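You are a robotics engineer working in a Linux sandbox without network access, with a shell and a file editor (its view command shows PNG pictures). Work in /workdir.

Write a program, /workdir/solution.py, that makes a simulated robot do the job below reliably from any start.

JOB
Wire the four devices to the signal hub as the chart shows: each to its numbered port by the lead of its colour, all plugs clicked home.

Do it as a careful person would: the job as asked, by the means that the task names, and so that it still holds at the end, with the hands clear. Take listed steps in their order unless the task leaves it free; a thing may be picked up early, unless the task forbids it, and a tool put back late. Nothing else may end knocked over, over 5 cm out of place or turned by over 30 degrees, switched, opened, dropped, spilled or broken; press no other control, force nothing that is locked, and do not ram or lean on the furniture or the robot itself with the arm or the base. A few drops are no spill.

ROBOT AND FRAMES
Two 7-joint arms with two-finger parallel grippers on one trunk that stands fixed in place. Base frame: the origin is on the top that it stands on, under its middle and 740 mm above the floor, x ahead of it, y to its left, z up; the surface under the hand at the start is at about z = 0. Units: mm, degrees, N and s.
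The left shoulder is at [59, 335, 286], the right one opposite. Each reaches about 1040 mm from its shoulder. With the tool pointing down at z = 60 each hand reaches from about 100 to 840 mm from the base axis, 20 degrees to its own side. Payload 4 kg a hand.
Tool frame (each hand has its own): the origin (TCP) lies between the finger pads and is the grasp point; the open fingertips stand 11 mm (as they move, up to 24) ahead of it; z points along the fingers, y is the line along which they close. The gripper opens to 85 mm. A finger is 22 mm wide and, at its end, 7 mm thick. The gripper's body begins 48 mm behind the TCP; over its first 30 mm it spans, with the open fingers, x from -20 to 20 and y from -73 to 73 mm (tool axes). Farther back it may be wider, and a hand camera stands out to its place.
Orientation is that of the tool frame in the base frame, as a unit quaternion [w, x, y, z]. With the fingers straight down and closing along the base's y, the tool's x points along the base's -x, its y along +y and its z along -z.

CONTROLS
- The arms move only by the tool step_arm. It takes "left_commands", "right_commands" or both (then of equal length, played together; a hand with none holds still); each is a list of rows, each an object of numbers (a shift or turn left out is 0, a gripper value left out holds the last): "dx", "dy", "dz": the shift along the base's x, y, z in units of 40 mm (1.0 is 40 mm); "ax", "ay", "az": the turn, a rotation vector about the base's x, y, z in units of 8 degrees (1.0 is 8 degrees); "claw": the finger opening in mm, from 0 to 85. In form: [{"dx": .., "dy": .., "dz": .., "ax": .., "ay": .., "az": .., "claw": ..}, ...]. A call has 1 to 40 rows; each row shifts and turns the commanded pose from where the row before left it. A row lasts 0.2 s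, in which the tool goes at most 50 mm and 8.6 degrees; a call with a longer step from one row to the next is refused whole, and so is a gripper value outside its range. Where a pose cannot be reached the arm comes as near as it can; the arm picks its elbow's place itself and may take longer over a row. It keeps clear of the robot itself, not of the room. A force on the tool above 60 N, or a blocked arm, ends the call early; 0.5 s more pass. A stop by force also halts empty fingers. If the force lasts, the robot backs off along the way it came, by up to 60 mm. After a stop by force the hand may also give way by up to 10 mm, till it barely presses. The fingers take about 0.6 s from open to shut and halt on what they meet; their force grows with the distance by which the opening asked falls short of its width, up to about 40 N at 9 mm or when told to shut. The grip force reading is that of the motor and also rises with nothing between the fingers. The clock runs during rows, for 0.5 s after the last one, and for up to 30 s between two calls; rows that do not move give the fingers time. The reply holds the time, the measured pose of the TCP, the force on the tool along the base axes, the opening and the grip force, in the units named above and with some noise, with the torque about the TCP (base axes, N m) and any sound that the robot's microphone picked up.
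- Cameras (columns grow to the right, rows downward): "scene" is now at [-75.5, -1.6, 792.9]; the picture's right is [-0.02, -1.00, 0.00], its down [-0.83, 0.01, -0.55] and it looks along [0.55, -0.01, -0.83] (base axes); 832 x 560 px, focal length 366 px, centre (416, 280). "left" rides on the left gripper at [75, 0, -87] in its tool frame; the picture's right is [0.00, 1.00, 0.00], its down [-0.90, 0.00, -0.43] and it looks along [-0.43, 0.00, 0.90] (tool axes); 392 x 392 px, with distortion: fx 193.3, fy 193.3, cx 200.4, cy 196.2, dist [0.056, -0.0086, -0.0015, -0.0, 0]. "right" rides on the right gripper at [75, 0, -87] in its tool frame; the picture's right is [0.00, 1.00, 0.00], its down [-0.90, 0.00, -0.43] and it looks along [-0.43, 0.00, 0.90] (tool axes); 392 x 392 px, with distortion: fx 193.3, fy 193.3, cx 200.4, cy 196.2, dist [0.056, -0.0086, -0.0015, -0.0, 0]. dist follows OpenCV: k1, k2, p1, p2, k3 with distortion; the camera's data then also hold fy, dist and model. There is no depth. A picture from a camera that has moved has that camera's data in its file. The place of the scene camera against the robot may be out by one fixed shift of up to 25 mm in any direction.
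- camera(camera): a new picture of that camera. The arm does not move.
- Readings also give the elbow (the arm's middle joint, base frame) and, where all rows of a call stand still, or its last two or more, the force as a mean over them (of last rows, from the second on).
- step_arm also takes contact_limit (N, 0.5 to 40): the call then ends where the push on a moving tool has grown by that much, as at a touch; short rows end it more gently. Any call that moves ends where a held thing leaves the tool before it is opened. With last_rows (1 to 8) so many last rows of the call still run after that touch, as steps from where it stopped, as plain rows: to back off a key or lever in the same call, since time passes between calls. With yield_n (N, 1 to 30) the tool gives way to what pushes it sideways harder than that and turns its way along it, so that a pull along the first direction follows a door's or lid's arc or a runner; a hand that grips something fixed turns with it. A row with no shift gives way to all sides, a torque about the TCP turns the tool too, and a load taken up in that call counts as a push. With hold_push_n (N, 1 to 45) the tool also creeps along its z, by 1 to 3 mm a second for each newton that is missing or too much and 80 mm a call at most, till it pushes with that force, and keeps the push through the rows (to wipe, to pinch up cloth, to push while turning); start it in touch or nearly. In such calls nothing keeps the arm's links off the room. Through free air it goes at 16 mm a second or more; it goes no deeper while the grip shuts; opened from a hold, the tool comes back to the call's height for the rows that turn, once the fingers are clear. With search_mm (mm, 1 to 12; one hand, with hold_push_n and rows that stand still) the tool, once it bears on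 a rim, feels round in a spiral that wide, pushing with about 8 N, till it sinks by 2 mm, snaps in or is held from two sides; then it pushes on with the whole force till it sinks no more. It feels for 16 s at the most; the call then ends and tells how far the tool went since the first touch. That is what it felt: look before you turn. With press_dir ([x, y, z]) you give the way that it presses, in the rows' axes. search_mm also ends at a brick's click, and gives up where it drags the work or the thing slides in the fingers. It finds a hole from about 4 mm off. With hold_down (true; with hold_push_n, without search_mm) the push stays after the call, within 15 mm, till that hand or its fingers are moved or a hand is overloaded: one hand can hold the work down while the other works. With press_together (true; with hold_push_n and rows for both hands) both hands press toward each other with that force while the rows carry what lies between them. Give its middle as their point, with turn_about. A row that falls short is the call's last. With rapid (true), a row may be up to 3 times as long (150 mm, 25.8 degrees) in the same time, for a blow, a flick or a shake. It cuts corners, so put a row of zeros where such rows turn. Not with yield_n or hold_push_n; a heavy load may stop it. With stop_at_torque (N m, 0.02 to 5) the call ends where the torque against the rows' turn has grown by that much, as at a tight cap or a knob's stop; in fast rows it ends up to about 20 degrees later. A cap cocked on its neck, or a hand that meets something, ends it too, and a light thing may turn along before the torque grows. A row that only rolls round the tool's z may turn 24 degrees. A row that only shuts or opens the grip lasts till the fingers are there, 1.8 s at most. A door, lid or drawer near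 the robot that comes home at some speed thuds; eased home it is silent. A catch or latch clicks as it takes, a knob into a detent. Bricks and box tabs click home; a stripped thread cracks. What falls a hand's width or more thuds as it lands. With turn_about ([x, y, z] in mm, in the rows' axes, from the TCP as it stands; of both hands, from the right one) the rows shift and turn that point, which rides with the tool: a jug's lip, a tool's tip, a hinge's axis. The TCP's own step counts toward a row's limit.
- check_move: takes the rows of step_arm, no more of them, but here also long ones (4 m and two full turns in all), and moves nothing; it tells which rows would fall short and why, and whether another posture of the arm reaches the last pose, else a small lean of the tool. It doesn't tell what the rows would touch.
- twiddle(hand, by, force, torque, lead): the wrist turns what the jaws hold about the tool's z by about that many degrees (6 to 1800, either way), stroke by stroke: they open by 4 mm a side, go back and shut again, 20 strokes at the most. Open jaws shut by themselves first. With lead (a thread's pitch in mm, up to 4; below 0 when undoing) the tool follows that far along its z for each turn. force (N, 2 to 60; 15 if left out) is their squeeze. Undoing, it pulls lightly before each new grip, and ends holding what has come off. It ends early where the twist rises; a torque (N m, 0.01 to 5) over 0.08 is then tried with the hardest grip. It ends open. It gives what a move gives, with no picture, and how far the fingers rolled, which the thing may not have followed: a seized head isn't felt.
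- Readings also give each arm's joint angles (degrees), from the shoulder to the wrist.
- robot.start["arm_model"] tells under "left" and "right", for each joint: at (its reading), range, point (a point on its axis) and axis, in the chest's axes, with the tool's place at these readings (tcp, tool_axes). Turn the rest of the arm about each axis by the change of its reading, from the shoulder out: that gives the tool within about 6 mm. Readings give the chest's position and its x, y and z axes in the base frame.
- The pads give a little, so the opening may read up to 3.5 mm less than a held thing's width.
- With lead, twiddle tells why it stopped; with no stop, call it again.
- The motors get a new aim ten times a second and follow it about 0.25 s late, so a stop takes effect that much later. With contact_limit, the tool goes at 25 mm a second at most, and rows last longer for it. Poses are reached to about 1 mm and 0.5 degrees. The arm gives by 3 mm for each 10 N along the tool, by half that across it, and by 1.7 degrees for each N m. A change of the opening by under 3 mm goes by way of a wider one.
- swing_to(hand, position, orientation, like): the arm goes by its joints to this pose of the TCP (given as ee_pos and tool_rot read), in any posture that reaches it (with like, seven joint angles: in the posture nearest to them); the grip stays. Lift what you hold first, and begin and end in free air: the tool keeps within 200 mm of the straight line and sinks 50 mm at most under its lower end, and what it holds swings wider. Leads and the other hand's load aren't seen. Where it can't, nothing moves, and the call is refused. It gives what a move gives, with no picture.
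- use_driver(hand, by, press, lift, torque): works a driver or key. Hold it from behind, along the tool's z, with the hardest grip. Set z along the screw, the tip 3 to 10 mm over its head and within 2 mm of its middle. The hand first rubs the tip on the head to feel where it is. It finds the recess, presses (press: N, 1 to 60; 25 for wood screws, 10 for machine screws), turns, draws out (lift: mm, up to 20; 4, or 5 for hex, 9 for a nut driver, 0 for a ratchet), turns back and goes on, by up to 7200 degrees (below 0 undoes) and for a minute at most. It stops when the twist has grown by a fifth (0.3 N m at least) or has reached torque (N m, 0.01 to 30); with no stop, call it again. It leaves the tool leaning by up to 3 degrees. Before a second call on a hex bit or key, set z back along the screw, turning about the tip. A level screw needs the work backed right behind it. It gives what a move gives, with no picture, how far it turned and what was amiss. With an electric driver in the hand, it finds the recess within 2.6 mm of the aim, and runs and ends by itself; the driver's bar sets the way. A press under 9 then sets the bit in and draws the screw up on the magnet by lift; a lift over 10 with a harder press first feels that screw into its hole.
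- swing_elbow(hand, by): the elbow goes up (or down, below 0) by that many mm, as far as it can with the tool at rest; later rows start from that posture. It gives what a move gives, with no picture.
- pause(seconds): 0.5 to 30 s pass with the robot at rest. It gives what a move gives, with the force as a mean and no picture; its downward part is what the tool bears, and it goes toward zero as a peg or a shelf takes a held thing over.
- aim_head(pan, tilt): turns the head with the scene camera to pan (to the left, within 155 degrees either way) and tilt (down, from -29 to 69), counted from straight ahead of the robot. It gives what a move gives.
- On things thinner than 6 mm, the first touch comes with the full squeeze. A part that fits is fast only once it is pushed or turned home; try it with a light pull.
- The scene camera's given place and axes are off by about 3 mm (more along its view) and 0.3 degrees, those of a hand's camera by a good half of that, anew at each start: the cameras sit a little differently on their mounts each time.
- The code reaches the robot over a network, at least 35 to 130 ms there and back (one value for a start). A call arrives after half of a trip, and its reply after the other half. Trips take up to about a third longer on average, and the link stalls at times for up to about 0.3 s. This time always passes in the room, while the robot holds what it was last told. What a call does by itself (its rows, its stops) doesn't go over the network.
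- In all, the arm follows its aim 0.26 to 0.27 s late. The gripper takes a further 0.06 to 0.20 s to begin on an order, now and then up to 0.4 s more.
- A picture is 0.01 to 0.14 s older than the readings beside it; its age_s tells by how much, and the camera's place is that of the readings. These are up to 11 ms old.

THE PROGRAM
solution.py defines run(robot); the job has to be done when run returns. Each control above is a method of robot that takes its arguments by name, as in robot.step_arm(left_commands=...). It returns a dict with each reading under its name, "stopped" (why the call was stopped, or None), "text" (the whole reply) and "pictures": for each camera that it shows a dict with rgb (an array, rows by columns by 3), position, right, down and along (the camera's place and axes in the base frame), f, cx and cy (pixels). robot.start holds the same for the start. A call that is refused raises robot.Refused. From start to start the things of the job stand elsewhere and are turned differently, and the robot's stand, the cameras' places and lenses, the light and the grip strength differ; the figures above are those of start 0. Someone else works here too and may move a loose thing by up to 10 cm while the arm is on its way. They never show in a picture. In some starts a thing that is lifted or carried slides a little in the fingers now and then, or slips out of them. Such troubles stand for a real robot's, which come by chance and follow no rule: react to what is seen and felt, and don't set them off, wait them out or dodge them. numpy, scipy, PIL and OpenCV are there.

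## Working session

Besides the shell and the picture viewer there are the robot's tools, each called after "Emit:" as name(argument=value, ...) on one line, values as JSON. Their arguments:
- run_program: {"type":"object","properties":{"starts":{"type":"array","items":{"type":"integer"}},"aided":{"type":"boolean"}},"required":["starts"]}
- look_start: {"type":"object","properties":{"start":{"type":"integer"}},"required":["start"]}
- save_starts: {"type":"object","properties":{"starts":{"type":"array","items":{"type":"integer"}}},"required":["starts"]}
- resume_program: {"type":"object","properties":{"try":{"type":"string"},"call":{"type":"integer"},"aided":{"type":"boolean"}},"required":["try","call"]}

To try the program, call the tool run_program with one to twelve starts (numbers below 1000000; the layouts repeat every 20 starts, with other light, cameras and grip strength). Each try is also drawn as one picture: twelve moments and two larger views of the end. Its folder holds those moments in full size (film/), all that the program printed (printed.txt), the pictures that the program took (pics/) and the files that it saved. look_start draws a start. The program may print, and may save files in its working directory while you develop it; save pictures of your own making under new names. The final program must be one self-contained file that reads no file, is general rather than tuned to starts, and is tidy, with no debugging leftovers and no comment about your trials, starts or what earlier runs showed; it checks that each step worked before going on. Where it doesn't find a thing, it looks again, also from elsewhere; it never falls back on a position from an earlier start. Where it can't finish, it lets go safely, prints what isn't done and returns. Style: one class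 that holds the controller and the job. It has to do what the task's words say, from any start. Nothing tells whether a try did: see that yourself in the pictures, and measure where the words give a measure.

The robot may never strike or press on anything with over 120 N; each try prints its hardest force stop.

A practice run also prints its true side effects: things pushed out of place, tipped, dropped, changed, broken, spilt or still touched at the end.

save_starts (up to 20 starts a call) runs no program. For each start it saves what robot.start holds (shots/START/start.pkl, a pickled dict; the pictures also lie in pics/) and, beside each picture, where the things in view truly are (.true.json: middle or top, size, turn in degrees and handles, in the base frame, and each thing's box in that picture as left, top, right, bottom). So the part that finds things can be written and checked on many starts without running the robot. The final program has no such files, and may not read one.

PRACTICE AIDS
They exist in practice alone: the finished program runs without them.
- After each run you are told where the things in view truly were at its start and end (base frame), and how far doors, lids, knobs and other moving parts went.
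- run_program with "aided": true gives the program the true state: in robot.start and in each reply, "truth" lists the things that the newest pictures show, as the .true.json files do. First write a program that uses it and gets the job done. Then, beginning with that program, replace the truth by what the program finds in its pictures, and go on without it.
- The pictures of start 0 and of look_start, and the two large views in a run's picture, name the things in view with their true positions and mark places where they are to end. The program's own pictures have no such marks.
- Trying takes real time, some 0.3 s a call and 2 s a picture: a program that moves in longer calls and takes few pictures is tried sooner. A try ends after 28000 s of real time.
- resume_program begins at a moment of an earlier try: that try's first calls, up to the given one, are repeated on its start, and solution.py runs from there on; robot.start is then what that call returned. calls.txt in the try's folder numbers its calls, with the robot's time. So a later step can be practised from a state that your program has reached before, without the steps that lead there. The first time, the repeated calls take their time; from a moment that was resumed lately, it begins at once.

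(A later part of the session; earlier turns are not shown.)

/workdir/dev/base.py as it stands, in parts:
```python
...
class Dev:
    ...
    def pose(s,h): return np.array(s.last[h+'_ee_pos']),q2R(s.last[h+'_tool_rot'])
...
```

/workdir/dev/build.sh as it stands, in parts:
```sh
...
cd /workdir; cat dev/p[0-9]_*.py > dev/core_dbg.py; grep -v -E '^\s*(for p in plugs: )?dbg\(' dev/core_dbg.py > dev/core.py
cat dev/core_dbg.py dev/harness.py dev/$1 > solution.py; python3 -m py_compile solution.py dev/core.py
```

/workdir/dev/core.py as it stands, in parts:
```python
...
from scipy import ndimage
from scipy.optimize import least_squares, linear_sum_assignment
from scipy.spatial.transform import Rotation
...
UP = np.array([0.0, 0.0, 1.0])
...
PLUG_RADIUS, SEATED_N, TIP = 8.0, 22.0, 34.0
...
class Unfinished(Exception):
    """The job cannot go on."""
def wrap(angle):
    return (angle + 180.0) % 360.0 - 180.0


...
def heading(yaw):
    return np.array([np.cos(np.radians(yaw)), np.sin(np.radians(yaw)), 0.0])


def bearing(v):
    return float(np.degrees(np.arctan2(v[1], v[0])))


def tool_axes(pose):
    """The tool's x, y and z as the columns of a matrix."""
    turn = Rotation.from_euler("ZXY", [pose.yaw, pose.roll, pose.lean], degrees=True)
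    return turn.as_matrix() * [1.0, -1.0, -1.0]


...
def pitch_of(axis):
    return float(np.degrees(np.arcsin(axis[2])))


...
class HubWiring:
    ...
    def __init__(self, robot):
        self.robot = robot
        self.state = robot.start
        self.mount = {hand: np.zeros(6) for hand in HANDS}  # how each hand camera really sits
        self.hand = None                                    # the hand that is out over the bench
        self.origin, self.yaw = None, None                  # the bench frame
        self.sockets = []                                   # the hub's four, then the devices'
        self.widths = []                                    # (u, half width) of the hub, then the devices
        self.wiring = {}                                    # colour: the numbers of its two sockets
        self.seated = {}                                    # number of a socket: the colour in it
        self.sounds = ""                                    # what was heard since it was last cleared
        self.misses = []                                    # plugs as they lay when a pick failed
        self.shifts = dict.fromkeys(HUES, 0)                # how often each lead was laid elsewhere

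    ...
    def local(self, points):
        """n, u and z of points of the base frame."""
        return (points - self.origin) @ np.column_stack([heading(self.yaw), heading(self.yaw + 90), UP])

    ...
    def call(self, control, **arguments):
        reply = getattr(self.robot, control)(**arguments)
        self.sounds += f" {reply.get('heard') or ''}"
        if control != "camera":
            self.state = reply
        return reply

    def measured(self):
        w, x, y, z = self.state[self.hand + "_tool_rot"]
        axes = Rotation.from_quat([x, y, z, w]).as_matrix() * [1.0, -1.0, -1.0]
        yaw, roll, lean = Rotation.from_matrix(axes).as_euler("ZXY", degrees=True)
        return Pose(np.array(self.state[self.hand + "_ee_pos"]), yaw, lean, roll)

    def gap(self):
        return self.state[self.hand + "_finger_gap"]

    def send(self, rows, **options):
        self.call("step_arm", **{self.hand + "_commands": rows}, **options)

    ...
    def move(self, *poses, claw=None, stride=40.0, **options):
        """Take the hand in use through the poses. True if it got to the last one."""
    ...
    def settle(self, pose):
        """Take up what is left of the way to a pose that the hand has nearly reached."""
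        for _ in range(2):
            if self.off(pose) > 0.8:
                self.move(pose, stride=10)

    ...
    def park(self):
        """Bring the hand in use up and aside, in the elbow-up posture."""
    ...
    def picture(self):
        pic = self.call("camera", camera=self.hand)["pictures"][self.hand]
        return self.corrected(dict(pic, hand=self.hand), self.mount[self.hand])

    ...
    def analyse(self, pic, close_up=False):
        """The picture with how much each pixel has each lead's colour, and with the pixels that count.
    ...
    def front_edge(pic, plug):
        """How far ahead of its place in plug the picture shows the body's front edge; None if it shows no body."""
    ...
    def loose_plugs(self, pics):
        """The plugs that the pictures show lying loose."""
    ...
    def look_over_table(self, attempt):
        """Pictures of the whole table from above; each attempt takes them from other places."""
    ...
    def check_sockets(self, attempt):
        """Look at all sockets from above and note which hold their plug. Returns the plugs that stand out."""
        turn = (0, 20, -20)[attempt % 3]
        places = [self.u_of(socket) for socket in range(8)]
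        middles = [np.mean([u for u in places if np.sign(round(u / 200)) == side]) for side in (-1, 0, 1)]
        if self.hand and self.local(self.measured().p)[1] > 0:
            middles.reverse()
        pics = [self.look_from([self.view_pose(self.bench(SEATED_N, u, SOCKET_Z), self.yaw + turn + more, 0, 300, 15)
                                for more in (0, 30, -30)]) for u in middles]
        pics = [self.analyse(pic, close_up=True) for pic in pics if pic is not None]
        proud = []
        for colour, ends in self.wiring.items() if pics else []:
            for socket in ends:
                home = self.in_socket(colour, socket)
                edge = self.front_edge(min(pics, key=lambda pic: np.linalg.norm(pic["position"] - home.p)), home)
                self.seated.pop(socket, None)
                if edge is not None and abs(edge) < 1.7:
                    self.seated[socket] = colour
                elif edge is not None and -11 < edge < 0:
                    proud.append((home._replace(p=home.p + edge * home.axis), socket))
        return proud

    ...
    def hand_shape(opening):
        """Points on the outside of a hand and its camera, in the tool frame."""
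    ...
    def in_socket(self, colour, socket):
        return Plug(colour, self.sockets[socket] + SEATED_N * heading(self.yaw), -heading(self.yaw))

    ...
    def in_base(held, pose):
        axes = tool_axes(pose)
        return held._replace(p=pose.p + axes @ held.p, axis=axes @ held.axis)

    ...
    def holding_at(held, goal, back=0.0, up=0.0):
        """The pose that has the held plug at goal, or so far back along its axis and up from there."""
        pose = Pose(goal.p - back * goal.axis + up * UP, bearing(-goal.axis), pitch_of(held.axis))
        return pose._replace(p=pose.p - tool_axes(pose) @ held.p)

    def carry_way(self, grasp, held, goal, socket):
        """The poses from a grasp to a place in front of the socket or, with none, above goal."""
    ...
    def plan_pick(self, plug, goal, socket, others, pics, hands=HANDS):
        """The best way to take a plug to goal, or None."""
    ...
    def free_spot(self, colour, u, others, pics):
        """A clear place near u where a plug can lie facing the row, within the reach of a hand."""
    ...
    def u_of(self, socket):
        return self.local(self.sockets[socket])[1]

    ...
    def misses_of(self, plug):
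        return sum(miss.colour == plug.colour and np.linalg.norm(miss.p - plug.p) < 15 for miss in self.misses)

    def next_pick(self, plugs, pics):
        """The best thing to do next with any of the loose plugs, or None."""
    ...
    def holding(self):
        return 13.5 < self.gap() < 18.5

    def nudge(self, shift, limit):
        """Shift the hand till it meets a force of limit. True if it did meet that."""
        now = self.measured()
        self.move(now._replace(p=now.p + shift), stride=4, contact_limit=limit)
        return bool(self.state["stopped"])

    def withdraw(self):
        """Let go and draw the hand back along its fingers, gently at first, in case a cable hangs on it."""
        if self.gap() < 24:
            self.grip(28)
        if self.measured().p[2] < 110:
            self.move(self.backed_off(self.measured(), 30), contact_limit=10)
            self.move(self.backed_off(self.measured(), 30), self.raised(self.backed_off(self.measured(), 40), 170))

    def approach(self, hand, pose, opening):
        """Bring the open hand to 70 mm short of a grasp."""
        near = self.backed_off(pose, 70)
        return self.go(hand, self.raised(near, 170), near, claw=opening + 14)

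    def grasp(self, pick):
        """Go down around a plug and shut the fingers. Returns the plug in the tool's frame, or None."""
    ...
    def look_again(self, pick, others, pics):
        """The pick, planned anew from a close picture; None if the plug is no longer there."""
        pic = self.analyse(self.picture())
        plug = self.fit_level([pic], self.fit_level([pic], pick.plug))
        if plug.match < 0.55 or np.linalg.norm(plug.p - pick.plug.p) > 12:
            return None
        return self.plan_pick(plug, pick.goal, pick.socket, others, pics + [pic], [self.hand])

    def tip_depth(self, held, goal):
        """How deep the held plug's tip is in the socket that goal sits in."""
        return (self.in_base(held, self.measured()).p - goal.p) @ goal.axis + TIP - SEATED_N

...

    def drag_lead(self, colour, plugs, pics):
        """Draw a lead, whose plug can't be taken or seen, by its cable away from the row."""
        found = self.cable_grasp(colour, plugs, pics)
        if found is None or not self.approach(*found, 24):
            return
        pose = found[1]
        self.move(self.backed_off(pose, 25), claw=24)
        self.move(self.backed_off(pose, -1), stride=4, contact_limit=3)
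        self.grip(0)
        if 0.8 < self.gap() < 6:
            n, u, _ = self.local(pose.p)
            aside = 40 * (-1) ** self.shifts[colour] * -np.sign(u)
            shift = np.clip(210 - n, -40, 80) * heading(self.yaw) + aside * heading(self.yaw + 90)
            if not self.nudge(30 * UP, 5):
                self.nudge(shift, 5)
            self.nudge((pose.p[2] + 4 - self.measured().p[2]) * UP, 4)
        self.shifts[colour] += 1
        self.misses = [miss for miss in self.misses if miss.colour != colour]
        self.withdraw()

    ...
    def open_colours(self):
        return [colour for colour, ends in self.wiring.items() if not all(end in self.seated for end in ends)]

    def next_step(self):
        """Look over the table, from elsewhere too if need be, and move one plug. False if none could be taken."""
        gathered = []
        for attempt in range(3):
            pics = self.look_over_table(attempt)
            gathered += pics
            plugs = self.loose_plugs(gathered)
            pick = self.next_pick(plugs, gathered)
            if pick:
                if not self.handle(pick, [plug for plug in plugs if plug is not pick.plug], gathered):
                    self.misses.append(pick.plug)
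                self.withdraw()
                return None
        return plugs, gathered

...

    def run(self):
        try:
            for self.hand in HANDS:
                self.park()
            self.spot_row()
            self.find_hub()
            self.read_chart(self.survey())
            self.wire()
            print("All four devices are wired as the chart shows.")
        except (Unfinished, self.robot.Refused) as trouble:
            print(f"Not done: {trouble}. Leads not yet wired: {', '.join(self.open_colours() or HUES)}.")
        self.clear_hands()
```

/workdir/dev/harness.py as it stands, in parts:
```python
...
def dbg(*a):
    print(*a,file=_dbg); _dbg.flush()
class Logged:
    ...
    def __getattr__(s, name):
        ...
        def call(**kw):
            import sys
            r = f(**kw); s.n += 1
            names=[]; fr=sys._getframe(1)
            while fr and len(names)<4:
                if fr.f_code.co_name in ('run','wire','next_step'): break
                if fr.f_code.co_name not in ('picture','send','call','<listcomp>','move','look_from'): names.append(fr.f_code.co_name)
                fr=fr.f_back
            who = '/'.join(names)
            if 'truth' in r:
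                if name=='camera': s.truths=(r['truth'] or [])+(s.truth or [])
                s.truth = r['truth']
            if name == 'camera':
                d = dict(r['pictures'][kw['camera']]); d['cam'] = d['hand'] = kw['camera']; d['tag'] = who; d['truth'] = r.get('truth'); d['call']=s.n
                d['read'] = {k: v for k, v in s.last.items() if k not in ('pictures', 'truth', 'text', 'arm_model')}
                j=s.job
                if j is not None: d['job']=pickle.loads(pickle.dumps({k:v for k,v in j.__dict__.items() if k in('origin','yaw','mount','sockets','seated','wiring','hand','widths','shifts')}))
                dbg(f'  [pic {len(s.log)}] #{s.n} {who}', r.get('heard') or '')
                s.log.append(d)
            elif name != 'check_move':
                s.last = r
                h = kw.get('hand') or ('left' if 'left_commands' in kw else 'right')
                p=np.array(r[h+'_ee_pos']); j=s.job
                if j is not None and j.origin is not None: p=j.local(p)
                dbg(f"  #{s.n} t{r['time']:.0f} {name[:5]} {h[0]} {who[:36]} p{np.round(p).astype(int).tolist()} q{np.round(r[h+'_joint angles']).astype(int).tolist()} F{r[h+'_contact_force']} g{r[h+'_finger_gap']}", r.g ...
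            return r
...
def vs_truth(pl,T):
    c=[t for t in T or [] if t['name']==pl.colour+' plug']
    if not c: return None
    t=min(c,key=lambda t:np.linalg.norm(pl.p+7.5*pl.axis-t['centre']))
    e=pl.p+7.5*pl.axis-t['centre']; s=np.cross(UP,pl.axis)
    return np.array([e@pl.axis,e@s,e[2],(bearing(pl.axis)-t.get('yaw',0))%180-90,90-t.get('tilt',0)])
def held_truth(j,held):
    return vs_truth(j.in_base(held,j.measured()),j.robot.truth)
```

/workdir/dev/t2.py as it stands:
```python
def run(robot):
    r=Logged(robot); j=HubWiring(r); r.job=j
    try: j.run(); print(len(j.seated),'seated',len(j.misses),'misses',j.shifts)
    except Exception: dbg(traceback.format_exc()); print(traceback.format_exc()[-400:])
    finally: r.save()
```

View /workdir/v/s.png

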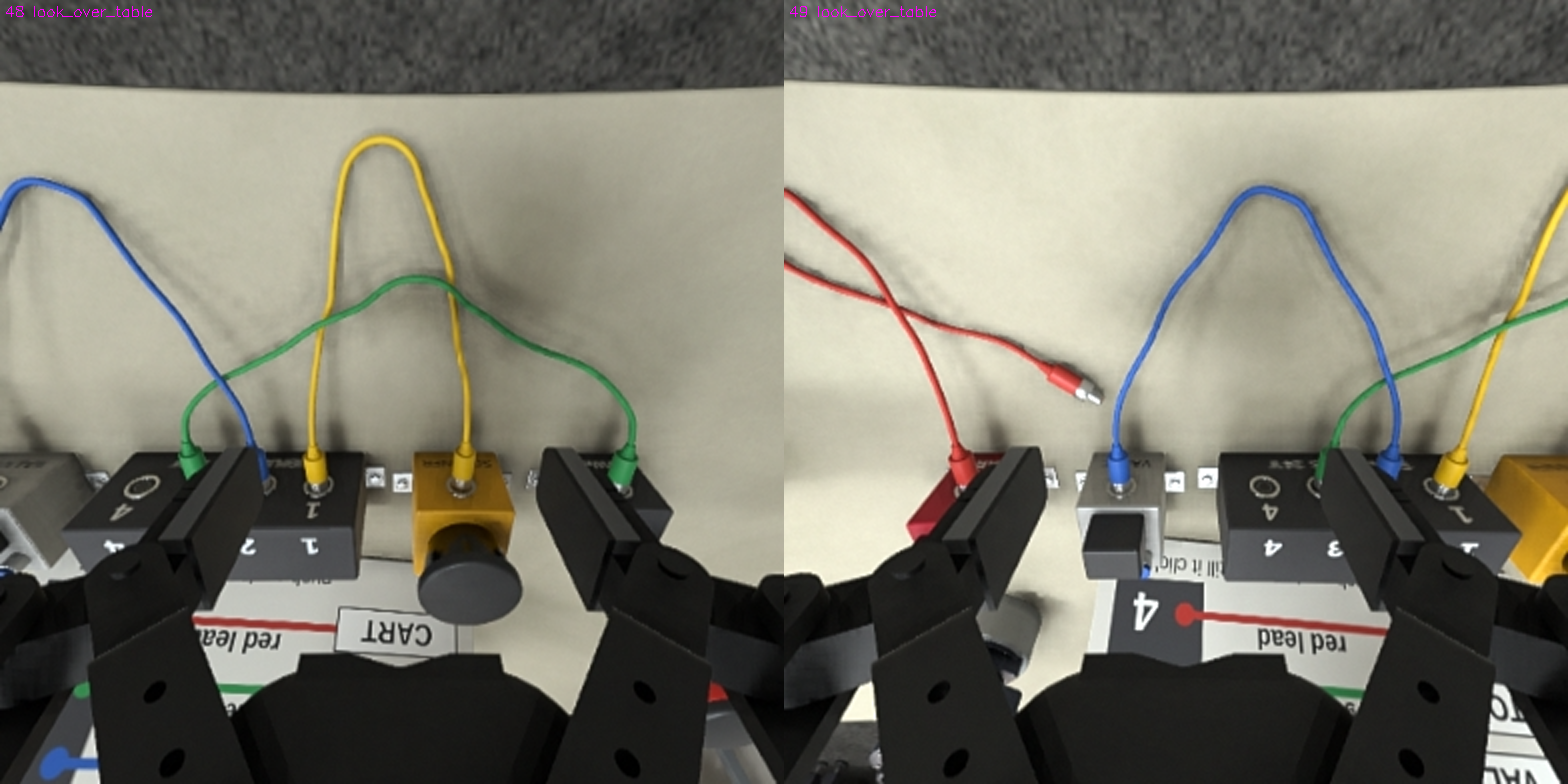

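```bash
cd /workdir && python3 - <<'E'
p='dev/p6_job.py'; s=open(p).read()
a=s.index('    def tip_depth'); b=s.index('    def drag_lead')
s=s[:a]+'''    def carry(self, held, goal, socket):
        """Lift the held plug and take it before its socket or, with none, above goal. True if it got there."""
        drawn, *way = self.carry_way(self.measured(), held, goal, socket)
        return self.move(drawn, contact_limit=8) and self.move(*way) and self.holding()

    def unshifted(self, held):
        """Whether a picture shows the held plug still where the fingers took it."""
        edge = self.front_edge(self.analyse(self.picture(), close_up=True), self.in_base(held, self.measured()))
        dbg('held', np.round(held.p, 1), round(pitch_of(held.axis), 1), 'edge', edge, 'truth', held_truth(self, held))
        return edge is not None and abs(edge) < 5

    def tip_depth(self, held, goal):
        """How deep the held plug's tip is in the socket that goal sits in."""
        return (self.in_base(held, self.measured()).p - goal.p) @ goal.axis + TIP - SEATED_N

    def push_home(self, goal):
        """Push the held plug, whose tip is in its socket, till it clicks. True if it then stands a light tug."""
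        for force in (20, 32):
            if "snap" not in self.sounds and self.holding():
                self.nudge(40 * goal.axis, force)
        before = self.measured().p
        fast = self.nudge(-12 * goal.axis, 5)
        dbg('tug', fast, round(np.linalg.norm(self.measured().p - before), 1), sorted(self.sounds))
        return fast and self.holding() and np.linalg.norm(self.measured().p - before) < 3

    def plug_in(self, held, goal):
        """Put the held plug into the socket before it. True if it holds there; if not, it is drawn back."""
        self.settle(self.holding_at(held, goal, 18))
        self.sounds.discard("snap")
        self.nudge(26 * goal.axis, 6)
        dbg('touch depth', round(self.tip_depth(held, goal), 1))
        if self.holding() and self.tip_depth(held, goal) < 5:
            self.send([{}] * 5, hold_push_n=20, search_mm=6, press_dir=goal.axis.tolist())
            dbg('search', round(self.tip_depth(held, goal), 1), self.state['text'].split(chr(10))[-3:])
        if self.holding() and ("snap" in self.sounds or self.tip_depth(held, goal) > 5) and self.push_home(goal):
            dbg('end depth', round(self.tip_depth(held, goal), 1))
            return True
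        stuck = self.nudge(-(12 + self.tip_depth(held, goal)) * goal.axis, 8)
        return stuck and self.holding() and self.tip_depth(held, goal) > 8

    def handle(self, pick, others, pics):
        """Carry out a pick. True if the plug got where it was to go; if not, it is laid on the table."""
        pick = self.approach(pick.hand, pick.pose, pick.opening) and self.look_again(pick, others, pics)
        dbg('replan', pick and (round(pick.cost, 1), pick.pose.lean, pick.pose.roll, pick.opening))
        held = pick and self.grasp(pick)
        if not held:
            return False
        arrived = self.carry(held, pick.goal, pick.socket)
        if pick.socket is None:
            self.shifts[held.colour] += 1
        elif arrived:
            if (self.unshifted(held) or self.misses_of(pick.plug)) and self.plug_in(held, pick.goal):
                self.seated[pick.socket] = held.colour
                return True
            if self.holding():
                self.carry(held, self.free_spot(held.colour, self.u_of(pick.socket), others, pics), None)
        self.put_down()
        return arrived and pick.socket is None

    def press_in(self, plug, socket):
        """Take hold of a plug that stands out of its socket and push it home."""
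        goal = self.in_socket(plug.colour, socket)
        pick = self.plan_pick(plug, goal, socket, [], [])
        dbg('PRESS', plug.colour, socket, pick and pick[:4])
        if pick and self.approach(pick.hand, pick.pose, pick.opening):
            self.sounds.discard("snap")
            if self.grasp(pick) and self.push_home(goal):
                self.seated[socket] = plug.colour
            self.withdraw()

'''+s[b:]
s=s.replace('''    def withdraw(self):''','''    def put_down(self):
        """Lower whatever the hand holds onto the table, clear of the sockets."""
        if 0.8 < self.gap() < 20:
            now = self.measured()
            if self.local(now.p)[0] < 65:
                self.nudge((70 - self.local(now.p)[0]) * heading(self.yaw), 5)
            lowest = (self.hand_shape(self.gap()) @ tool_axes(now).T + now.p)[:, 2].min()
            self.nudge((2.5 - lowest) * UP, 4)

    def withdraw(self):''')
s=s.replace('''            self.nudge((pose.p[2] + 4 - self.measured().p[2]) * UP, 4)
''','''            self.put_down()
''')
a=s.index('    def next_step'); b=s.index('    def run(self)')
s=s[:a]+'''    def find_work(self):
        """Look over the table, from elsewhere too if need be. Returns a pick or None, the plugs and the pictures."""
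        pics = []
        for attempt in range(3):
            pics += self.look_over_table(attempt)
            plugs = self.loose_plugs(pics)
            for p in plugs: dbg('  plug', p.colour, np.round(self.local(p.p)), round(wrap(bearing(p.axis) - self.yaw)), round(pitch_of(p.axis)), round(p.match, 2), vs_truth(p, self.robot.truths))
            pick = self.next_pick(plugs, pics)
            if pick:
                dbg('PICK', pick.plug.colour, np.round(self.local(pick.plug.p)), 'to', pick.socket, np.round(self.local(pick.goal.p)), round(pick.cost, 1), pick.hand, pick.pose.lean, pick.pose.roll, pick.opening)
                break
        return pick, plugs, pics

    def inspect(self, attempt):
        """Check all sockets by eye, and push home the plugs that stand out. True if that changed what is known."""
        before = dict(self.seated)
        self.sounds.clear()
        for plug, socket in self.check_sockets(attempt):
            self.press_in(plug, socket)
        return self.seated != before

    def wire(self):
        """Work till the pictures show every plug home in its socket."""
        checks = itertools.count()
        for _ in range(40):
            if not self.open_colours() or "pop" in self.sounds:
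                self.inspect(next(checks))
                if not self.open_colours() and "pop" not in self.sounds:
                    return
                continue
            pick, plugs, pics = self.find_work()
            if pick:
                if not self.handle(pick, [plug for plug in plugs if plug is not pick.plug], pics):
                    dbg('MISS')
                    self.misses.append(pick.plug)
                self.withdraw()
            elif sum(self.shifts.values()) > 16:
                break
            elif not self.inspect(next(checks)):
                self.drag_lead(min(self.open_colours(), key=self.shifts.get), plugs, pics)
        raise Unfinished("the plugs could not all be put in")

    def clear_hands(self):
        """Put down whatever the hand holds, and park it."""
        if self.hand and self.origin is not None:
            self.put_down()
            self.withdraw()
        self.park()

'''+s[b:]
open(p,'w').write(s)
p='dev/p0_head.py'; s=open(p).read()
s=s.replace('''self.sounds = ""     ''','''self.sounds = set()  ''').replace(', linear_sum_assignment','')
open(p,'w').write(s)
p='dev/p1_motion.py'; s=open(p).read()
s=s.replace('''self.sounds += f" {reply.get('heard') or ''}"''','''self.sounds |= {sound for sound in ("snap", "pop") if sound in str(reply.get("heard"))}''')
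open(p,'w').write(s)
p='dev/p4_plugs.py'; s=open(p).read()
s=s.replace("abs(edge) < 1.7","-1.7 < edge < 4")
open(p,'w').write(s)
p='dev/harness.py'; s=open(p).read()
s=s.replace("('run','wire','next_step')","('run','wire','find_work')")
open(p,'w').write(s)
E
dev/build.sh t2.py; grep -n "sounds" dev/core.py; grep -h -o -E "(snap|pop|thud|click)[^A-Z]{0,60}" runs/00[67]*/dbg.txt | cut -c1-40 | sort | uniq -c | sort -rn | head
```

```text
157:        self.sounds = set()                                 # what was heard since it was last cleared
211:        self.sounds |= {sound for sound in ("snap", "pop") if sound in str(reply.get("heard"))}
1082:            if "snap" not in self.sounds and self.holding():
1091:        self.sounds.discard("snap")
1095:        if self.holding() and ("snap" in self.sounds or self.tip_depth(held, goal) > 5) and self.push_home(goal):
1123:            self.sounds.discard("snap")
1167:        self.sounds.clear()
1176:            if not self.open_colours() or "pop" in self.sounds:
1178:                if not self.open_colours() and "pop" not in self.sounds:
     14 snap']
     10 snap 
      4 snap stopped in row 1 (left hand): the f
      3 snap stopped in row 5 (right hand): it s
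      2 snap stopped in row 1 (right hand): the 
      1 thud stopped in row 5 (right hand): the 
      1 snap stopped in row 5 (left hand): it sa
      1 snap stopped in row 2 (right hand): the 
      1 pop 
```

Emit:
run_program(starts=[16,18], aided=true)

```text
start 16: the program ran to its end; ended at 1028 s after 616 calls; force stops 0; side effects: none; picture: runs/008_start16/film.png
truly, at the start (base frame, mm): yellow lead middle [571.0, -124.0, 3.0]; yellow plug middle [497.0, -18.0, 8.0], turned -154.0 degrees; yellow plug middle [535.0, 0.0, 8.0], turned -154.0 degrees; green lead middle [429.0, -280.0, 3.0]; green plug middle [448.0, -150.0, 8.0], turned -34.0 degrees; green plug middle [483.0, -173.0, 8.0], turned -34.0 degrees; blue lead middle [559.0, 205.0, 3.0]; blue plug middle [551.0, 76.0, 8.0], turned -2.0 degrees; blue plug middle [593.0, 81.0, 8.0], turned 8.0 degrees; red lead middle [494.0, 274.0, 3.0]; red plug middle [456.0, 150.0, 8.0], turned 171.0 degrees; red plug middle [496.0, 146.0, 8.0], turned -7.0 degrees; wiring chart middle [188.0, 18.0, 133.0], turned 95.0 degrees
truly, at the end (base frame, mm): yellow lead middle [523.0, -125.0, 28.0]; yellow plug middle [415.0, -68.0, 46.0], turned 89.0 degrees; yellow plug middle [416.0, -180.0, 46.0], turned 91.0 degrees; green lead middle [504.0, -135.0, 34.0]; green plug middle [415.0, -300.0, 46.0], turned -96.0 degrees; green plug middle [415.0, 22.0, 46.0], turned -102.0 degrees; blue lead middle [518.0, 107.0, 39.0]; blue plug middle [415.0, 180.0, 45.0], turned -91.0 degrees; blue plug middle [415.0, -22.0, 45.0], turned 118.0 degrees; red lead middle [527.0, 180.0, 23.0]; red plug middle [415.0, 295.0, 45.0], turned -92.0 degrees; red plug middle [415.0, 68.0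, 45.0], turned 92.0 degrees
All four devices are wired as the chart shows.
8 seated 9 misses {'red': 2, 'yellow': 1, 'green': 0, 'blue': 0}

start 18: the program ran to its end; ended at 709 s after 394 calls; force stops 0; side effects: none; picture: runs/008_start18/film.png
truly, at the start (base frame, mm): yellow lead middle [605.0, -48.0, 3.0]; yellow plug middle [487.0, 6.0, 8.0], turned -124.0 degrees; yellow plug middle [511.0, 40.0, 8.0], turned -124.0 degrees; green lead middle [638.0, -180.0, 3.0]; green plug middle [542.0, -93.0, 8.0], turned 39.0 degrees; green plug middle [574.0, -68.0, 8.0], turned 40.0 degrees; blue lead middle [432.0, 231.0, 3.0]; blue plug middle [471.0, 108.0, 8.0], turned 27.0 degrees; blue plug middle [508.0, 127.0, 8.0], turned -153.0 degrees; red lead middle [229.0, 159.0, 3.0]; red plug middle [334.0, 80.0, 8.0], turned -104.0 degrees; red plug middle [344.0, 120.0, 8.0], turned 76.0 degrees; wiring chart middle [228.0, -185.0, 133.0], turned 129.0 degrees
truly, at the end (base frame, mm): yellow lead middle [591.0, -83.0, 36.0]; yellow plug middle [561.0, -187.0, 45.0], turned 136.0 degrees; yellow plug middle [483.0, -109.0, 45.0], turned 135.0 degrees; green lead middle [583.0, -118.0, 38.0]; green plug middle [647.0, -272.0, 45.0], turned -47.0 degrees; green plug middle [419.0, -44.0, 46.0], turned -55.0 degrees; blue lead middle [460.0, 77.0, 21.0]; blue plug middle [308.0, 67.0, 45.0], turned 74.0 degrees; blue plug middle [451.0, -76.0, 44.0], turned 144.0 degrees; red lead middle [390.0, 140.0, 25.0]; red plug middle [226.0, 148.0, 45.0], turned -41.0 degrees; red plug middle [387.0, -12.0, 45.0], turned -44.0 degrees
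All four devices are wired as the chart shows.
8 seated 0 misses {'red': 0, 'yellow': 2, 'green': 1, 'blue': 1}
```

```bash
cd /workdir && grep -v -E '^  #|^  \[pic|option|^  plug' runs/008_start16/dbg.txt | cut -c1-200 | tail -n +9; grep -E "thud|pop" runs/008_start16/dbg.txt | cut -c1-200
```

```text
[[   0.1    0.     0.    -0.2    0.2   -0.3    0.5   -0.3]
 [ -67.6  -22.5   22.5   67.6  294.9  180.1 -179.9 -300. ]
 [  45.1   45.1   45.2   45.    45.    45.2   45.7   45. ]] [(0.0, 97), (np.float64(294.9024183875448), 29), (np.float64(180.0598725924012), 31), (np.float64(-179.92449973115743), 35), (np.float64(-29
PICK red [ 57. 157.   8.] to 4 [ 22. 295.  45.] 2.2 left 20 7 32
refit 0.92 [-0.5  0.2  0. ] [ 0.7 -0.   0.  -0.2  0. ]
replan (np.float64(1.8), 20, 7, 32)
arrival 1.4
held [ 0.8  0.  24.6] 19.9 edge 0.25 truth [0.8 0.4 0.  1.8 0. ]
touch depth 8.1
tug True 0.3 ['snap']
end depth 13.1
PICK red [105. 184.   8.] to None [105. 240.   8.] 1.0 left 20 0 32
refit 0.91 [0.3 0.  0. ] [  1.1   0.1   0.  -45.3   0. ]
replan (0.0, 20, 0, 32)
arrival 1.6
PICK red [ 95. 221.   8.] to None [105. 225.   8.] 4.0 left 20 0 32
refit 0.92 [-0.1  0.2  0. ] [0.6 0.4 0.  4.7 0. ]
replan (0.0, 20, 0, 32)
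arrival 2.7
PICK red [101. 214.   8.] to 3 [22. 68. 45.] 6.6 left 20 0 32
refit 0.92 [0.1 0.5 0. ] [1.3 0.3 0.  4.8 0. ]
replan (0.0, 20, 0, 32)
arrival 0.9
held [-0.3 -0.  19.9] 20.2 edge 0.25 truth [0.6 0.2 0.  3.  0. ]
touch depth 8.2
tug True 0.6 ['snap']
end depth 13.1
PICK blue [150.  83.   8.] to 5 [ 22. 180.  45.] 5.7 left 14 0 32
replan False
MISS
PICK yellow [137.  -7.   8.] to 0 [ 22. -68.  45.] 8.5 right 20 0 32
refit 0.91 [-0.1  1.3  0. ] [ 0.9 -0.1  0.  -0.9  0. ]
replan (0.0, 20, 0, 32)
arrival 0.5
held [ 0.4 -0.  20.4] 20.3 edge 1.25 truth [ 1.   0.3 -1.   6.1  0. ]
touch depth 8.4
tug True 0.4 ['snap']
end depth 13.0
PICK yellow [67. -4.  8.] to None [ 105. -107.    8.] 10.0 right 20 0 32
refit 0.9 [-0.5  1.3  0. ] [ 0.5  0.6  0.  -0.9  0. ]
replan (0.0, 20, 0, 32)
arrival 1.0
PICK blue [191.  88.   8.] to 1 [ 22. -23.  45.] 10.1 left 20 0 32
refit 0.93 [-0.5  0.3  0. ] [ 0.5 -0.8  0.   0.5  0. ]
replan (0.0, 20, 0, 32)
arrival 1.0
held [ 1.  -0.  20.6] 20.5 edge -0.75 truth [ 0.7 -0.2  0.4  7.4  0. ]
touch depth 8.0
tug True 0.2 ['snap']
end depth 13.5
PICK blue [ 32. -12.   8.] to 5 [ 22. 180.  45.] 2.5 left 27 0 32
refit 0.9 [-0.6  0.2  0. ] [ 2.2  0.2  0.  -0.3  0. ]
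replan (np.float64(1.6), 27, 0, 32)
arrival 2.1
held [-7.2 -0.  26. ] 26.9 edge 12.0 truth [  6.6  -0.2  11.5 -82.4  52. ]
MISS
PICK blue [ 97. 176.   8.] to 5 [ 22. 180.  45.] 0.9 left 20 0 32
refit 0.92 [-0.7  0.7  0. ] [ 3.7  0.4 -2.  -6.7  7. ]
replan (0.0, 20, 0, 32)
arrival 1.7
held [ 0.4 -0.  19.6] 20.1 edge 0.25 truth [ 3.3 -0.2 -2.1 -5.7  7. ]
touch depth 7.8
tug True 0.5 []
end depth 10.7
PICK green [  78. -179.    8.] to 2 [22. 22. 45.] 12.4 right 20 -7 32.5
refit 0.9 [0.4 1.3 0. ] [0.9 1.1 0.  2.  0. ]
replan (2.4, 20, -7, 32.5)
arrival 1.3
held [ 1.2  0.  23.1] 19.8 edge 1.5 truth [-1.  -0.4 -0.4 -0.9  0. ]
touch depth 6.6
tug True 0.9 ['snap']
end depth 19.7
PICK yellow [ 58. -96.  13.] to 6 [  22. -180.   46.] 4.0 right 20 7 32
refit 0.82 [-0.3 -1.6  0. ] [ 2.3  1.2 -0.8 62.2 22. ]
replan (np.float64(1.7), 20, 7, 32)
arrival 1.0
held [-0.5 -0.  17.9] 29.7 edge 5.5 truth [-0.4  0.  -0.5 63.2  8. ]
MISS
PICK yellow [  78. -150.   15.] to 6 [  22. -180.   46.] 10.2 right 34 7 47.5
refit 0.85 [-0.5  0.6  0. ] [ 1.1  1.3  1.8 51.1 18. ]
replan (np.float64(9.2), 34, 7, 47.5)
arrival 1.6
held [ 1.7 -0.  17.8] 39.8 edge 3.25 truth [-0.2 -0.2  2.6  7.4  7. ]
touch depth 1.0
search 7.9 ['chest axes: [[1.0, 0.0, 0.0], [0.0, 1.0, 0.0], [0.0, 0.0, 1.0]]', 'head pan, tilt: [0.1, 55.0]', 'stopped in row 5 (right hand): it sank and bears again, or is held from two sides; the co
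tug True 0.5 []
end depth 9.5
PICK green [  35. -158.   12.] to 7 [  22. -300.   45.] 5.8 right 34 0 32.5
refit 0.56 [2.7 0.9 0. ] [-2.9 -0.8  1.2 24.   7. ]
replan (4.5, 27, 0, 40.0)
arrival 4.7
MISS
   socket 4 red -1.25
   socket 3 red -1.5
   socket 6 yellow -11.5
   socket 0 yellow -1.0
   socket 7 green None
   socket 2 green -3.0
   socket 5 blue -6.75
   socket 1 blue -5.5
PRESS green 2 (0.0, 'right', Pose(p=array([430.6,  22.1,  59. ]), yaw=0.037298277140322966, lean=20, roll=0), 32)
arrival 2.1
tug True 0.3 []
PRESS blue 5 (0.7, 'left', Pose(p=array([433.9, 179.7,  59. ]), yaw=0.037298277140322966, lean=20, roll=0), 32)
arrival 0.5
tug True 0.4 ['snap']
PRESS blue 1 (0.0, 'left', Pose(p=array([433.1, -22.9,  58.9]), yaw=0.037298277140322966, lean=20, roll=0), 32)
arrival 0.9
tug True 0.5 []
PICK yellow [  31. -176.   20.] to 6 [  22. -180.   46.] 2.9 right 27 0 32
refit 0.61 [11.7  4.4  0. ] [-17.2   2.6 -18.3   4.4  -9. ]
replan None
MISS
PICK yellow [  28. -177.   20.] to 6 [  22. -180.   46.] 5.7 right 27 0 32
refit 0.58 [7.8 4.2 0. ] [-11.4   0.8 -18.2  -1.8  -9. ]
replan (1.8, 27, 0, 32)
arrival 2.6
held [ 0.  -0.  16.9] 7.0 edge 12.0 truth [-10.7   1.1 -13.8  14.8  15. ]
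touch depth -8.8
search 12.6 ['chest axes: [[1.0, 0.0, 0.0], [0.0, 1.0, 0.0], [0.0, 0.0, 1.0]]', 'head pan, tilt: [0.1, 55.0]', 'stopped in row 5 (right hand): it sank and bears again, or is held from two sides; the c
tug False 11.2 []
MISS
PICK green [ 126. -177.    8.] to 7 [  22. -300.   45.] 2.8 right 20 0 32
refit 0.89 [0.4 0.3 0. ] [-0.1  0.7  0.  -0.   0. ]
replan (0.0, 20, 0, 32)
arrival 1.8
held [-1.   0.  22.2] 20.0 edge 0.0 truth [-0.9  0.2  0.5  0.5  0. ]
touch depth 6.5
tug True 0.9 ['snap']
end depth 11.7
PICK yellow [ 42. -86.  22.] to 6 [  22. -180.   46.] 5.6 right 20 0 47.5
refit 0.84 [-1.4 -0.5  0. ] [  1.7  -0.6   0.5 -16.2  33. ]
replan (np.float64(5.8), 20, -7, 47.5)
arrival 1.5
MISS
PICK yellow [ 51. -77.  27.] to 6 [  22. -180.   46.] 5.5 right 20 0 32
refit 0.74 [1.6 0.1 0. ] [ -6.6  -2.2   7.7 -42.   32. ]
replan (0.0, 20, 0, 32)
arrival 0.9
held [ 0.7  0.  15.3] 34.6 edge 12.0 truth [ -6.1  -0.3   7.3 -32.1  25. ]
touch depth -3.6
search 20.7 ['chest axes: [[1.0, 0.0, 0.0], [0.0, 1.0, 0.0], [0.0, 0.0, 1.0]]', 'head pan, tilt: [0.1, 55.0]', 'stopped in row 5 (right hand): it sank and bears again, or is held from two sides; the c
tug False 12.6 ['pop']
MISS
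   socket 4 red -1.25
   socket 3 red -1.5
   socket 6 yellow None
   socket 0 yellow None
   socket 7 green -3.0
   socket 2 green -2.5
   socket 5 blue -1.25
   socket 1 blue -0.75
PRESS green 7 (0.0, 'right', Pose(p=array([ 430.4, -300.4,   58.8]), yaw=0.037298277140322966, lean=20, roll=0), 32)
arrival 2.0
tug True 0.2 []
PRESS green 2 (0.0, 'right', Pose(p=array([430.1,  22.1,  59. ]), yaw=0.037298277140322966, lean=20, roll=0), 32)
arrival 1.2
tug True 0.4 []
PICK yellow [  60. -146.    8.] to 0 [ 22. -68.  45.] 12.4 right 20 -7 40.0
refit 0.55 [ 4.8 -2.   0. ] [-5.1  5.1  0.  -2.6  0. ]
replan (np.float64(4.4), 20, 0, 32.5)
arrival 3.3
MISS
PICK yellow [  79. -150.    8.] to 6 [  22. -180.   46.] 4.0 right 20 0 32
refit 0.9 [-0.6  0.   0. ] [ 0.   0.5  0.  -1.6  0. ]
replan (0.0, 20, 0, 32)
arrival 1.3
held [ 0.8  0.  20.3] 20.0 edge 0.75 truth [ 0.4 -0.2 -0.3  0.   0. ]
touch depth 7.9
tug True 1.1 ['snap']
end depth 11.9
PICK yellow [ 118. -138.    8.] to 0 [ 22. -68.  45.] 0.0 right 20 0 32
refit 0.84 [-1.4  3.5  0. ] [ 5.1  0.2 -4.  -5.6 18. ]
replan (0.0, 20, 0, 32)
arrival 2.7
held [ 0.2  0.  23.2] 19.8 edge 2.0 truth [ 5.5  0.1 -3.8 -4.7 18. ]
touch depth 9.8
tug True 0.9 []
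end depth 12.0
   socket 4 red -1.5
   socket 3 red -1.5
   socket 6 yellow -1.0
   socket 0 yellow None
   socket 7 green -2.25
   socket 2 green -1.5
   socket 5 blue -0.5
   socket 1 blue -0.5
PRESS green 7 (0.0, 'right', Pose(p=array([ 429.7, -300.4,   58.8]), yaw=0.037298277140322966, lean=20, roll=0), 32)
arrival 0.3
tug True 0.2 []
PICK yellow [ 59. -77.  11.] to 0 [ 22. -68.  45.] 0.0 right 20 0 32
refit 0.91 [-1.   0.2  0. ] [ 1.7  0.9 -1.1 -0.1 11. ]
replan (0.0, 20, 0, 32)
arrival 2.1
held [-0.6 -0.  18.9] 30.9 edge 2.0 truth [ 0.8  0.2 -0.1  0.4  0. ]
touch depth 8.7
tug True 0.7 ['snap']
end depth 13.3
   socket 4 red -1.25
   socket 3 red -1.5
   socket 6 yellow -1.25
   socket 0 yellow -0.75
   socket 7 green -2.25
   socket 2 green -2.0
   socket 5 blue -0.75
   socket 1 blue -0.5
PRESS green 7 (0.0, 'right', Pose(p=array([ 429.7, -300.4,   58.8]), yaw=0.037298277140322966, lean=20, roll=0), 32)
arrival 0.9
tug True 0.4 []
PRESS green 2 (0.0, 'right', Pose(p=array([429.6,  22.1,  59. ]), yaw=0.037298277140322966, lean=20, roll=0), 32)
arrival 0.8
tug True 0.3 []
real 1388 cpu 61
  #394 t667 step_ r go/look_over_table p[139, -130, 191] q[14, 39, -14, 75, 7, 73, -28] F[0.2, -1.2, 0.0] g85.5 thud 
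  #445 t744 step_ r carry/handle p[58, -183, 61] q[6, 58, -15, 73, 2, 83, -19] F[0.1, -0.7, -0.1] g16.1 pop 
tug False 12.6 ['pop']
  #504 t851 step_ r go/look_over_table p[140, -129, 193] q[16, 38, -10, 75, 4, 72, -26] F[0.1, -0.1, 0.0] g85.3 thud 
```

View /workdir/runs/008_start16/film.png

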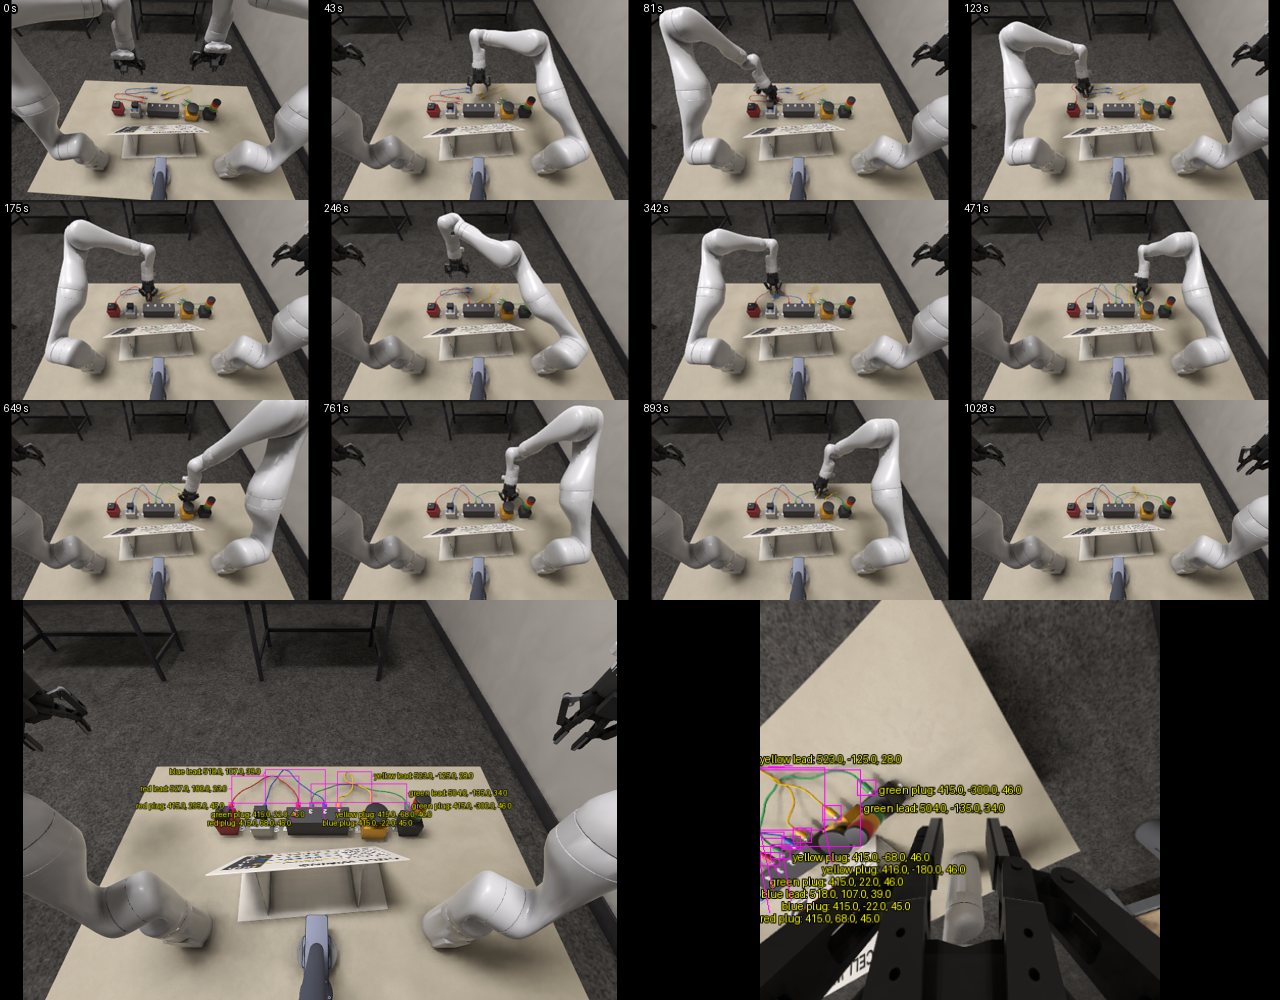

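```bash
cd /workdir && grep -v -E '^  #|^  \[pic|option|^  plug' runs/008_start18/dbg.txt | cut -c1-150 | tail -n +12; grep -E "thud|pop" runs/008_start18/dbg.txt | cut -c1-200
```

```text
PICK green [  65. -106.    8.] to 7 [  22. -300.   45.] 2.6 right 14 -7 32
refit 0.92 [ 1.6 -0.4  0. ] [-0.6 -1.   0.  -0.   0. ]
replan (np.float64(2.6), 14, -7, 32)
arrival 0.5
held [ 0.1  0.  22.7] 13.5 edge -0.75 truth [-0.8 -0.1 -0.1  0.1  0. ]
touch depth 8.0
tug True 0.3 ['snap']
end depth 13.3
PICK yellow [99.  1.  8.] to 6 [  22. -180.   45.] 4.3 right 20 0 32
refit 0.91 [ 0.9 -0.3  0. ] [-1.6 -0.8  0.  -0.4  0. ]
replan (0.0, 20, 0, 32)
arrival 1.0
held [-1.  -0.  20.7] 20.0 edge 1.5 truth [-1.1 -0.2 -0.6 -4.   0. ]
touch depth 7.3
tug True 0.4 ['snap']
end depth 12.3
PICK green [ 107. -110.    8.] to None [  75. -245.    8.] 1.8 right 14 0 32
refit 0.92 [ 1.4 -0.7  0. ] [-0.4 -1.   0.  -0.3  0. ]
replan (np.float64(0.8), 14, 0, 32)
arrival 0.8
PICK yellow [149. -58.   8.] to 0 [ 22. -68.  45.] 1.9 right 14 0 32
refit 0.91 [ 1.5 -0.3  0. ] [-1.4 -1.2  0.   0.4  0. ]
replan (np.float64(0.7), 14, 0, 32)
arrival 1.5
held [ 0.1 -0.  18.7] 14.3 edge 1.0 truth [-1.5  0.1  0.2 -7.   0. ]
touch depth 6.9
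tug True 0.7 ['snap']
end depth 11.9
PICK blue [161.  99.   8.] to None [105. 125.   8.] 10.6 right 14 0 32
refit 0.93 [-1.   0.2  0. ] [-0.2 -0.5  0.   0.2  0. ]
replan (0.6, 14, 0, 32)
arrival 0.5
PICK blue [193.  36.   8.] to 1 [ 22. -23.  45.] 9.9 left 20 0 32
refit 0.92 [-0.4  0.9  0. ] [-1.3 -0.1  0.  -0.8  0. ]
replan (0.0, 20, 0, 32)
arrival 0.5
held [-0.2  0.  20.8] 20.3 edge 0.25 truth [-1.2  0.5  0.3  0.3  0. ]
touch depth 7.2
tug True 0.6 ['snap']
end depth 12.3
PICK red [ 74. 198.   8.] to 3 [22. 68. 44.] 11.8 right 20 7 32.5
refit 0.92 [-0.4 -1.1  0. ] [-0.3 -0.4  0.  -0.3  0. ]
replan (2.4, 20, 7, 32.5)
arrival 0.8
held [ 1.3 -0.  24. ] 19.9 edge 1.0 truth [-2.   0.1 -1.  12.1 -3. ]
touch depth 6.4
tug True 0.3 ['snap']
end depth 11.6
PICK red [ 34. 156.   8.] to 4 [ 23. 295.  45.] 5.2 right 20 0 32
refit 0.92 [-0.2  0.1  0. ] [-0.3 -0.1  0.  -0.9  0. ]
replan (0.0, 20, 0, 32)
arrival 0.8
held [ 0.4 -0.  20.6] 20.1 edge -1.5 truth [-0.  -0.1 -0.6  1.2  0. ]
touch depth 8.4
tug True 0.4 ['snap']
end depth 13.4
PICK blue [ 89. 123.   8.] to 5 [ 22. 180.  45.] 0.8 right 20 0 32
refit 0.92 [1.8 0.1 0. ] [-0.5 -0.2  0.  -0.1  0. ]
replan (0.0, 20, 0, 32)
arrival 0.3
held [ 0.  -0.  20.9] 19.8 edge 0.0 truth [ -0.6   0.2  -0.5 -29.    0. ]
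touch depth 7.6
tug True 0.2 ['snap']
end depth 12.4
PICK green [  76. -195.    8.] to 2 [22. 23. 44.] 4.7 right 14 0 32
refit 0.89 [-2.2 -0.   0. ] [ 2.8 -0.6 -3.  47.4 14. ]
replan (np.float64(3.5), 14, 0, 32)
arrival 1.0
held [ 0.4 -0.  19.6] 13.9 edge -0.75 truth [ 2.7  0.1 -3.1 38.1 12. ]
touch depth 6.4
tug True 0.9 ['pop']
end depth 10.2
   socket 4 red 0.25
   socket 3 red -0.25
   socket 6 yellow None
   socket 0 yellow 0.5
   socket 7 green 0.0
   socket 2 green -9.0
   socket 5 blue 0.25
   socket 1 blue 0.5
PRESS green 2 (0.0, 'right', Pose(p=array([434.2, -27.8,  58.3]), yaw=45.033468714357724, lean=20, roll=0), 32)
arrival 0.7
tug True 0.4 ['snap']
   socket 4 red 0.75
   socket 3 red 0.0
   socket 6 yellow None
   socket 0 yellow 0.75
   socket 7 green 0.0
   socket 2 green -1.0
   socket 5 blue 0.5
   socket 1 blue 0.25
DRAG yellow ('right', array([96.,  4., 24.]), (np.int64(294), 0, 0.0))
PICK yellow [ 79. -62.  14.] to 6 [  22. -180.   45.] 1.7 right 20 7 32
refit 0.74 [-0.9 -2.   0. ] [ -2.5  -0.7   3.7 -39.4  13. ]
replan (1.2, 20, 7, 32)
arrival 13.6
MISS
PICK yellow [ 73. -66.   8.] to 6 [  22. -180.   45.] 5.7 right 20 7 32
refit 0.77 [ 2.2 -1.9  0. ] [  3.2  -0.8  -2.  -22.   10. ]
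replan (np.float64(1.4), 20, 7, 32)
arrival 16.5
MISS
PICK yellow [ 72. -65.   8.] to 6 [  22. -180.   45.] 9.6 right 20 7 32
refit 0.78 [ 4. -3.  0.] [  5.   -0.1  -2.  -21.2  10. ]
replan (np.float64(1.4), 20, 7, 32)
arrival 15.3
MISS
   socket 4 red 0.0
   socket 3 red -0.5
   socket 6 yellow None
   socket 0 yellow -2.5
   socket 7 green -0.75
   socket 2 green -2.75
   socket 5 blue 0.25
   socket 1 blue 0.0
PRESS yellow 0 (0.0, 'right', Pose(p=array([493.6, -96.1,  58.4]), yaw=45.033468714357724, lean=20, roll=0), 32)
arrival 1.1
tug True 0.3 []
PRESS green 2 (0.0, 'right', Pose(p=array([429.8, -32.2,  58.3]), yaw=45.033468714357724, lean=20, roll=0), 32)
arrival 0.9
tug True 0.1 []
DRAG yellow ('right', array([164., -55.,  24.]), (np.int64(48), 0, 0.0))
PICK yellow [118. -95.  11.] to 6 [  22. -180.   45.] 2.6 right 14 0 32
refit 0.81 [-0.9 -2.9  0. ] [ -0.7  -1.4  -0.1 -23.8  10. ]
replan (np.float64(1.3), 14, 0, 32)
arrival 0.8
held [-0.3 -0.  16.6] 23.4 edge -2.25 truth [ 0.1 -0.2  0.   1.7 -2. ]
touch depth 7.7
tug True 0.3 ['snap']
end depth 13.0
   socket 4 red 0.5
   socket 3 red -0.25
   socket 6 yellow 1.25
   socket 0 yellow 0.0
   socket 7 green -0.25
   socket 2 green -2.25
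   socket 5 blue 0.25
   socket 1 blue 0.5
PRESS green 2 (0.0, 'right', Pose(p=array([429.4, -32.6,  58.3]), yaw=45.033468714357724, lean=20, roll=0), 32)
arrival 0.9
tug True 0.2 []
real 964 cpu 74
  #224 t382 step_ r carry/handle p[50, 22, 64] q[30, 52, -18, 78, 16, 67, -6] F[0.5, 0.5, 0.1] g15.5 pop 
tug True 0.9 ['pop']
```

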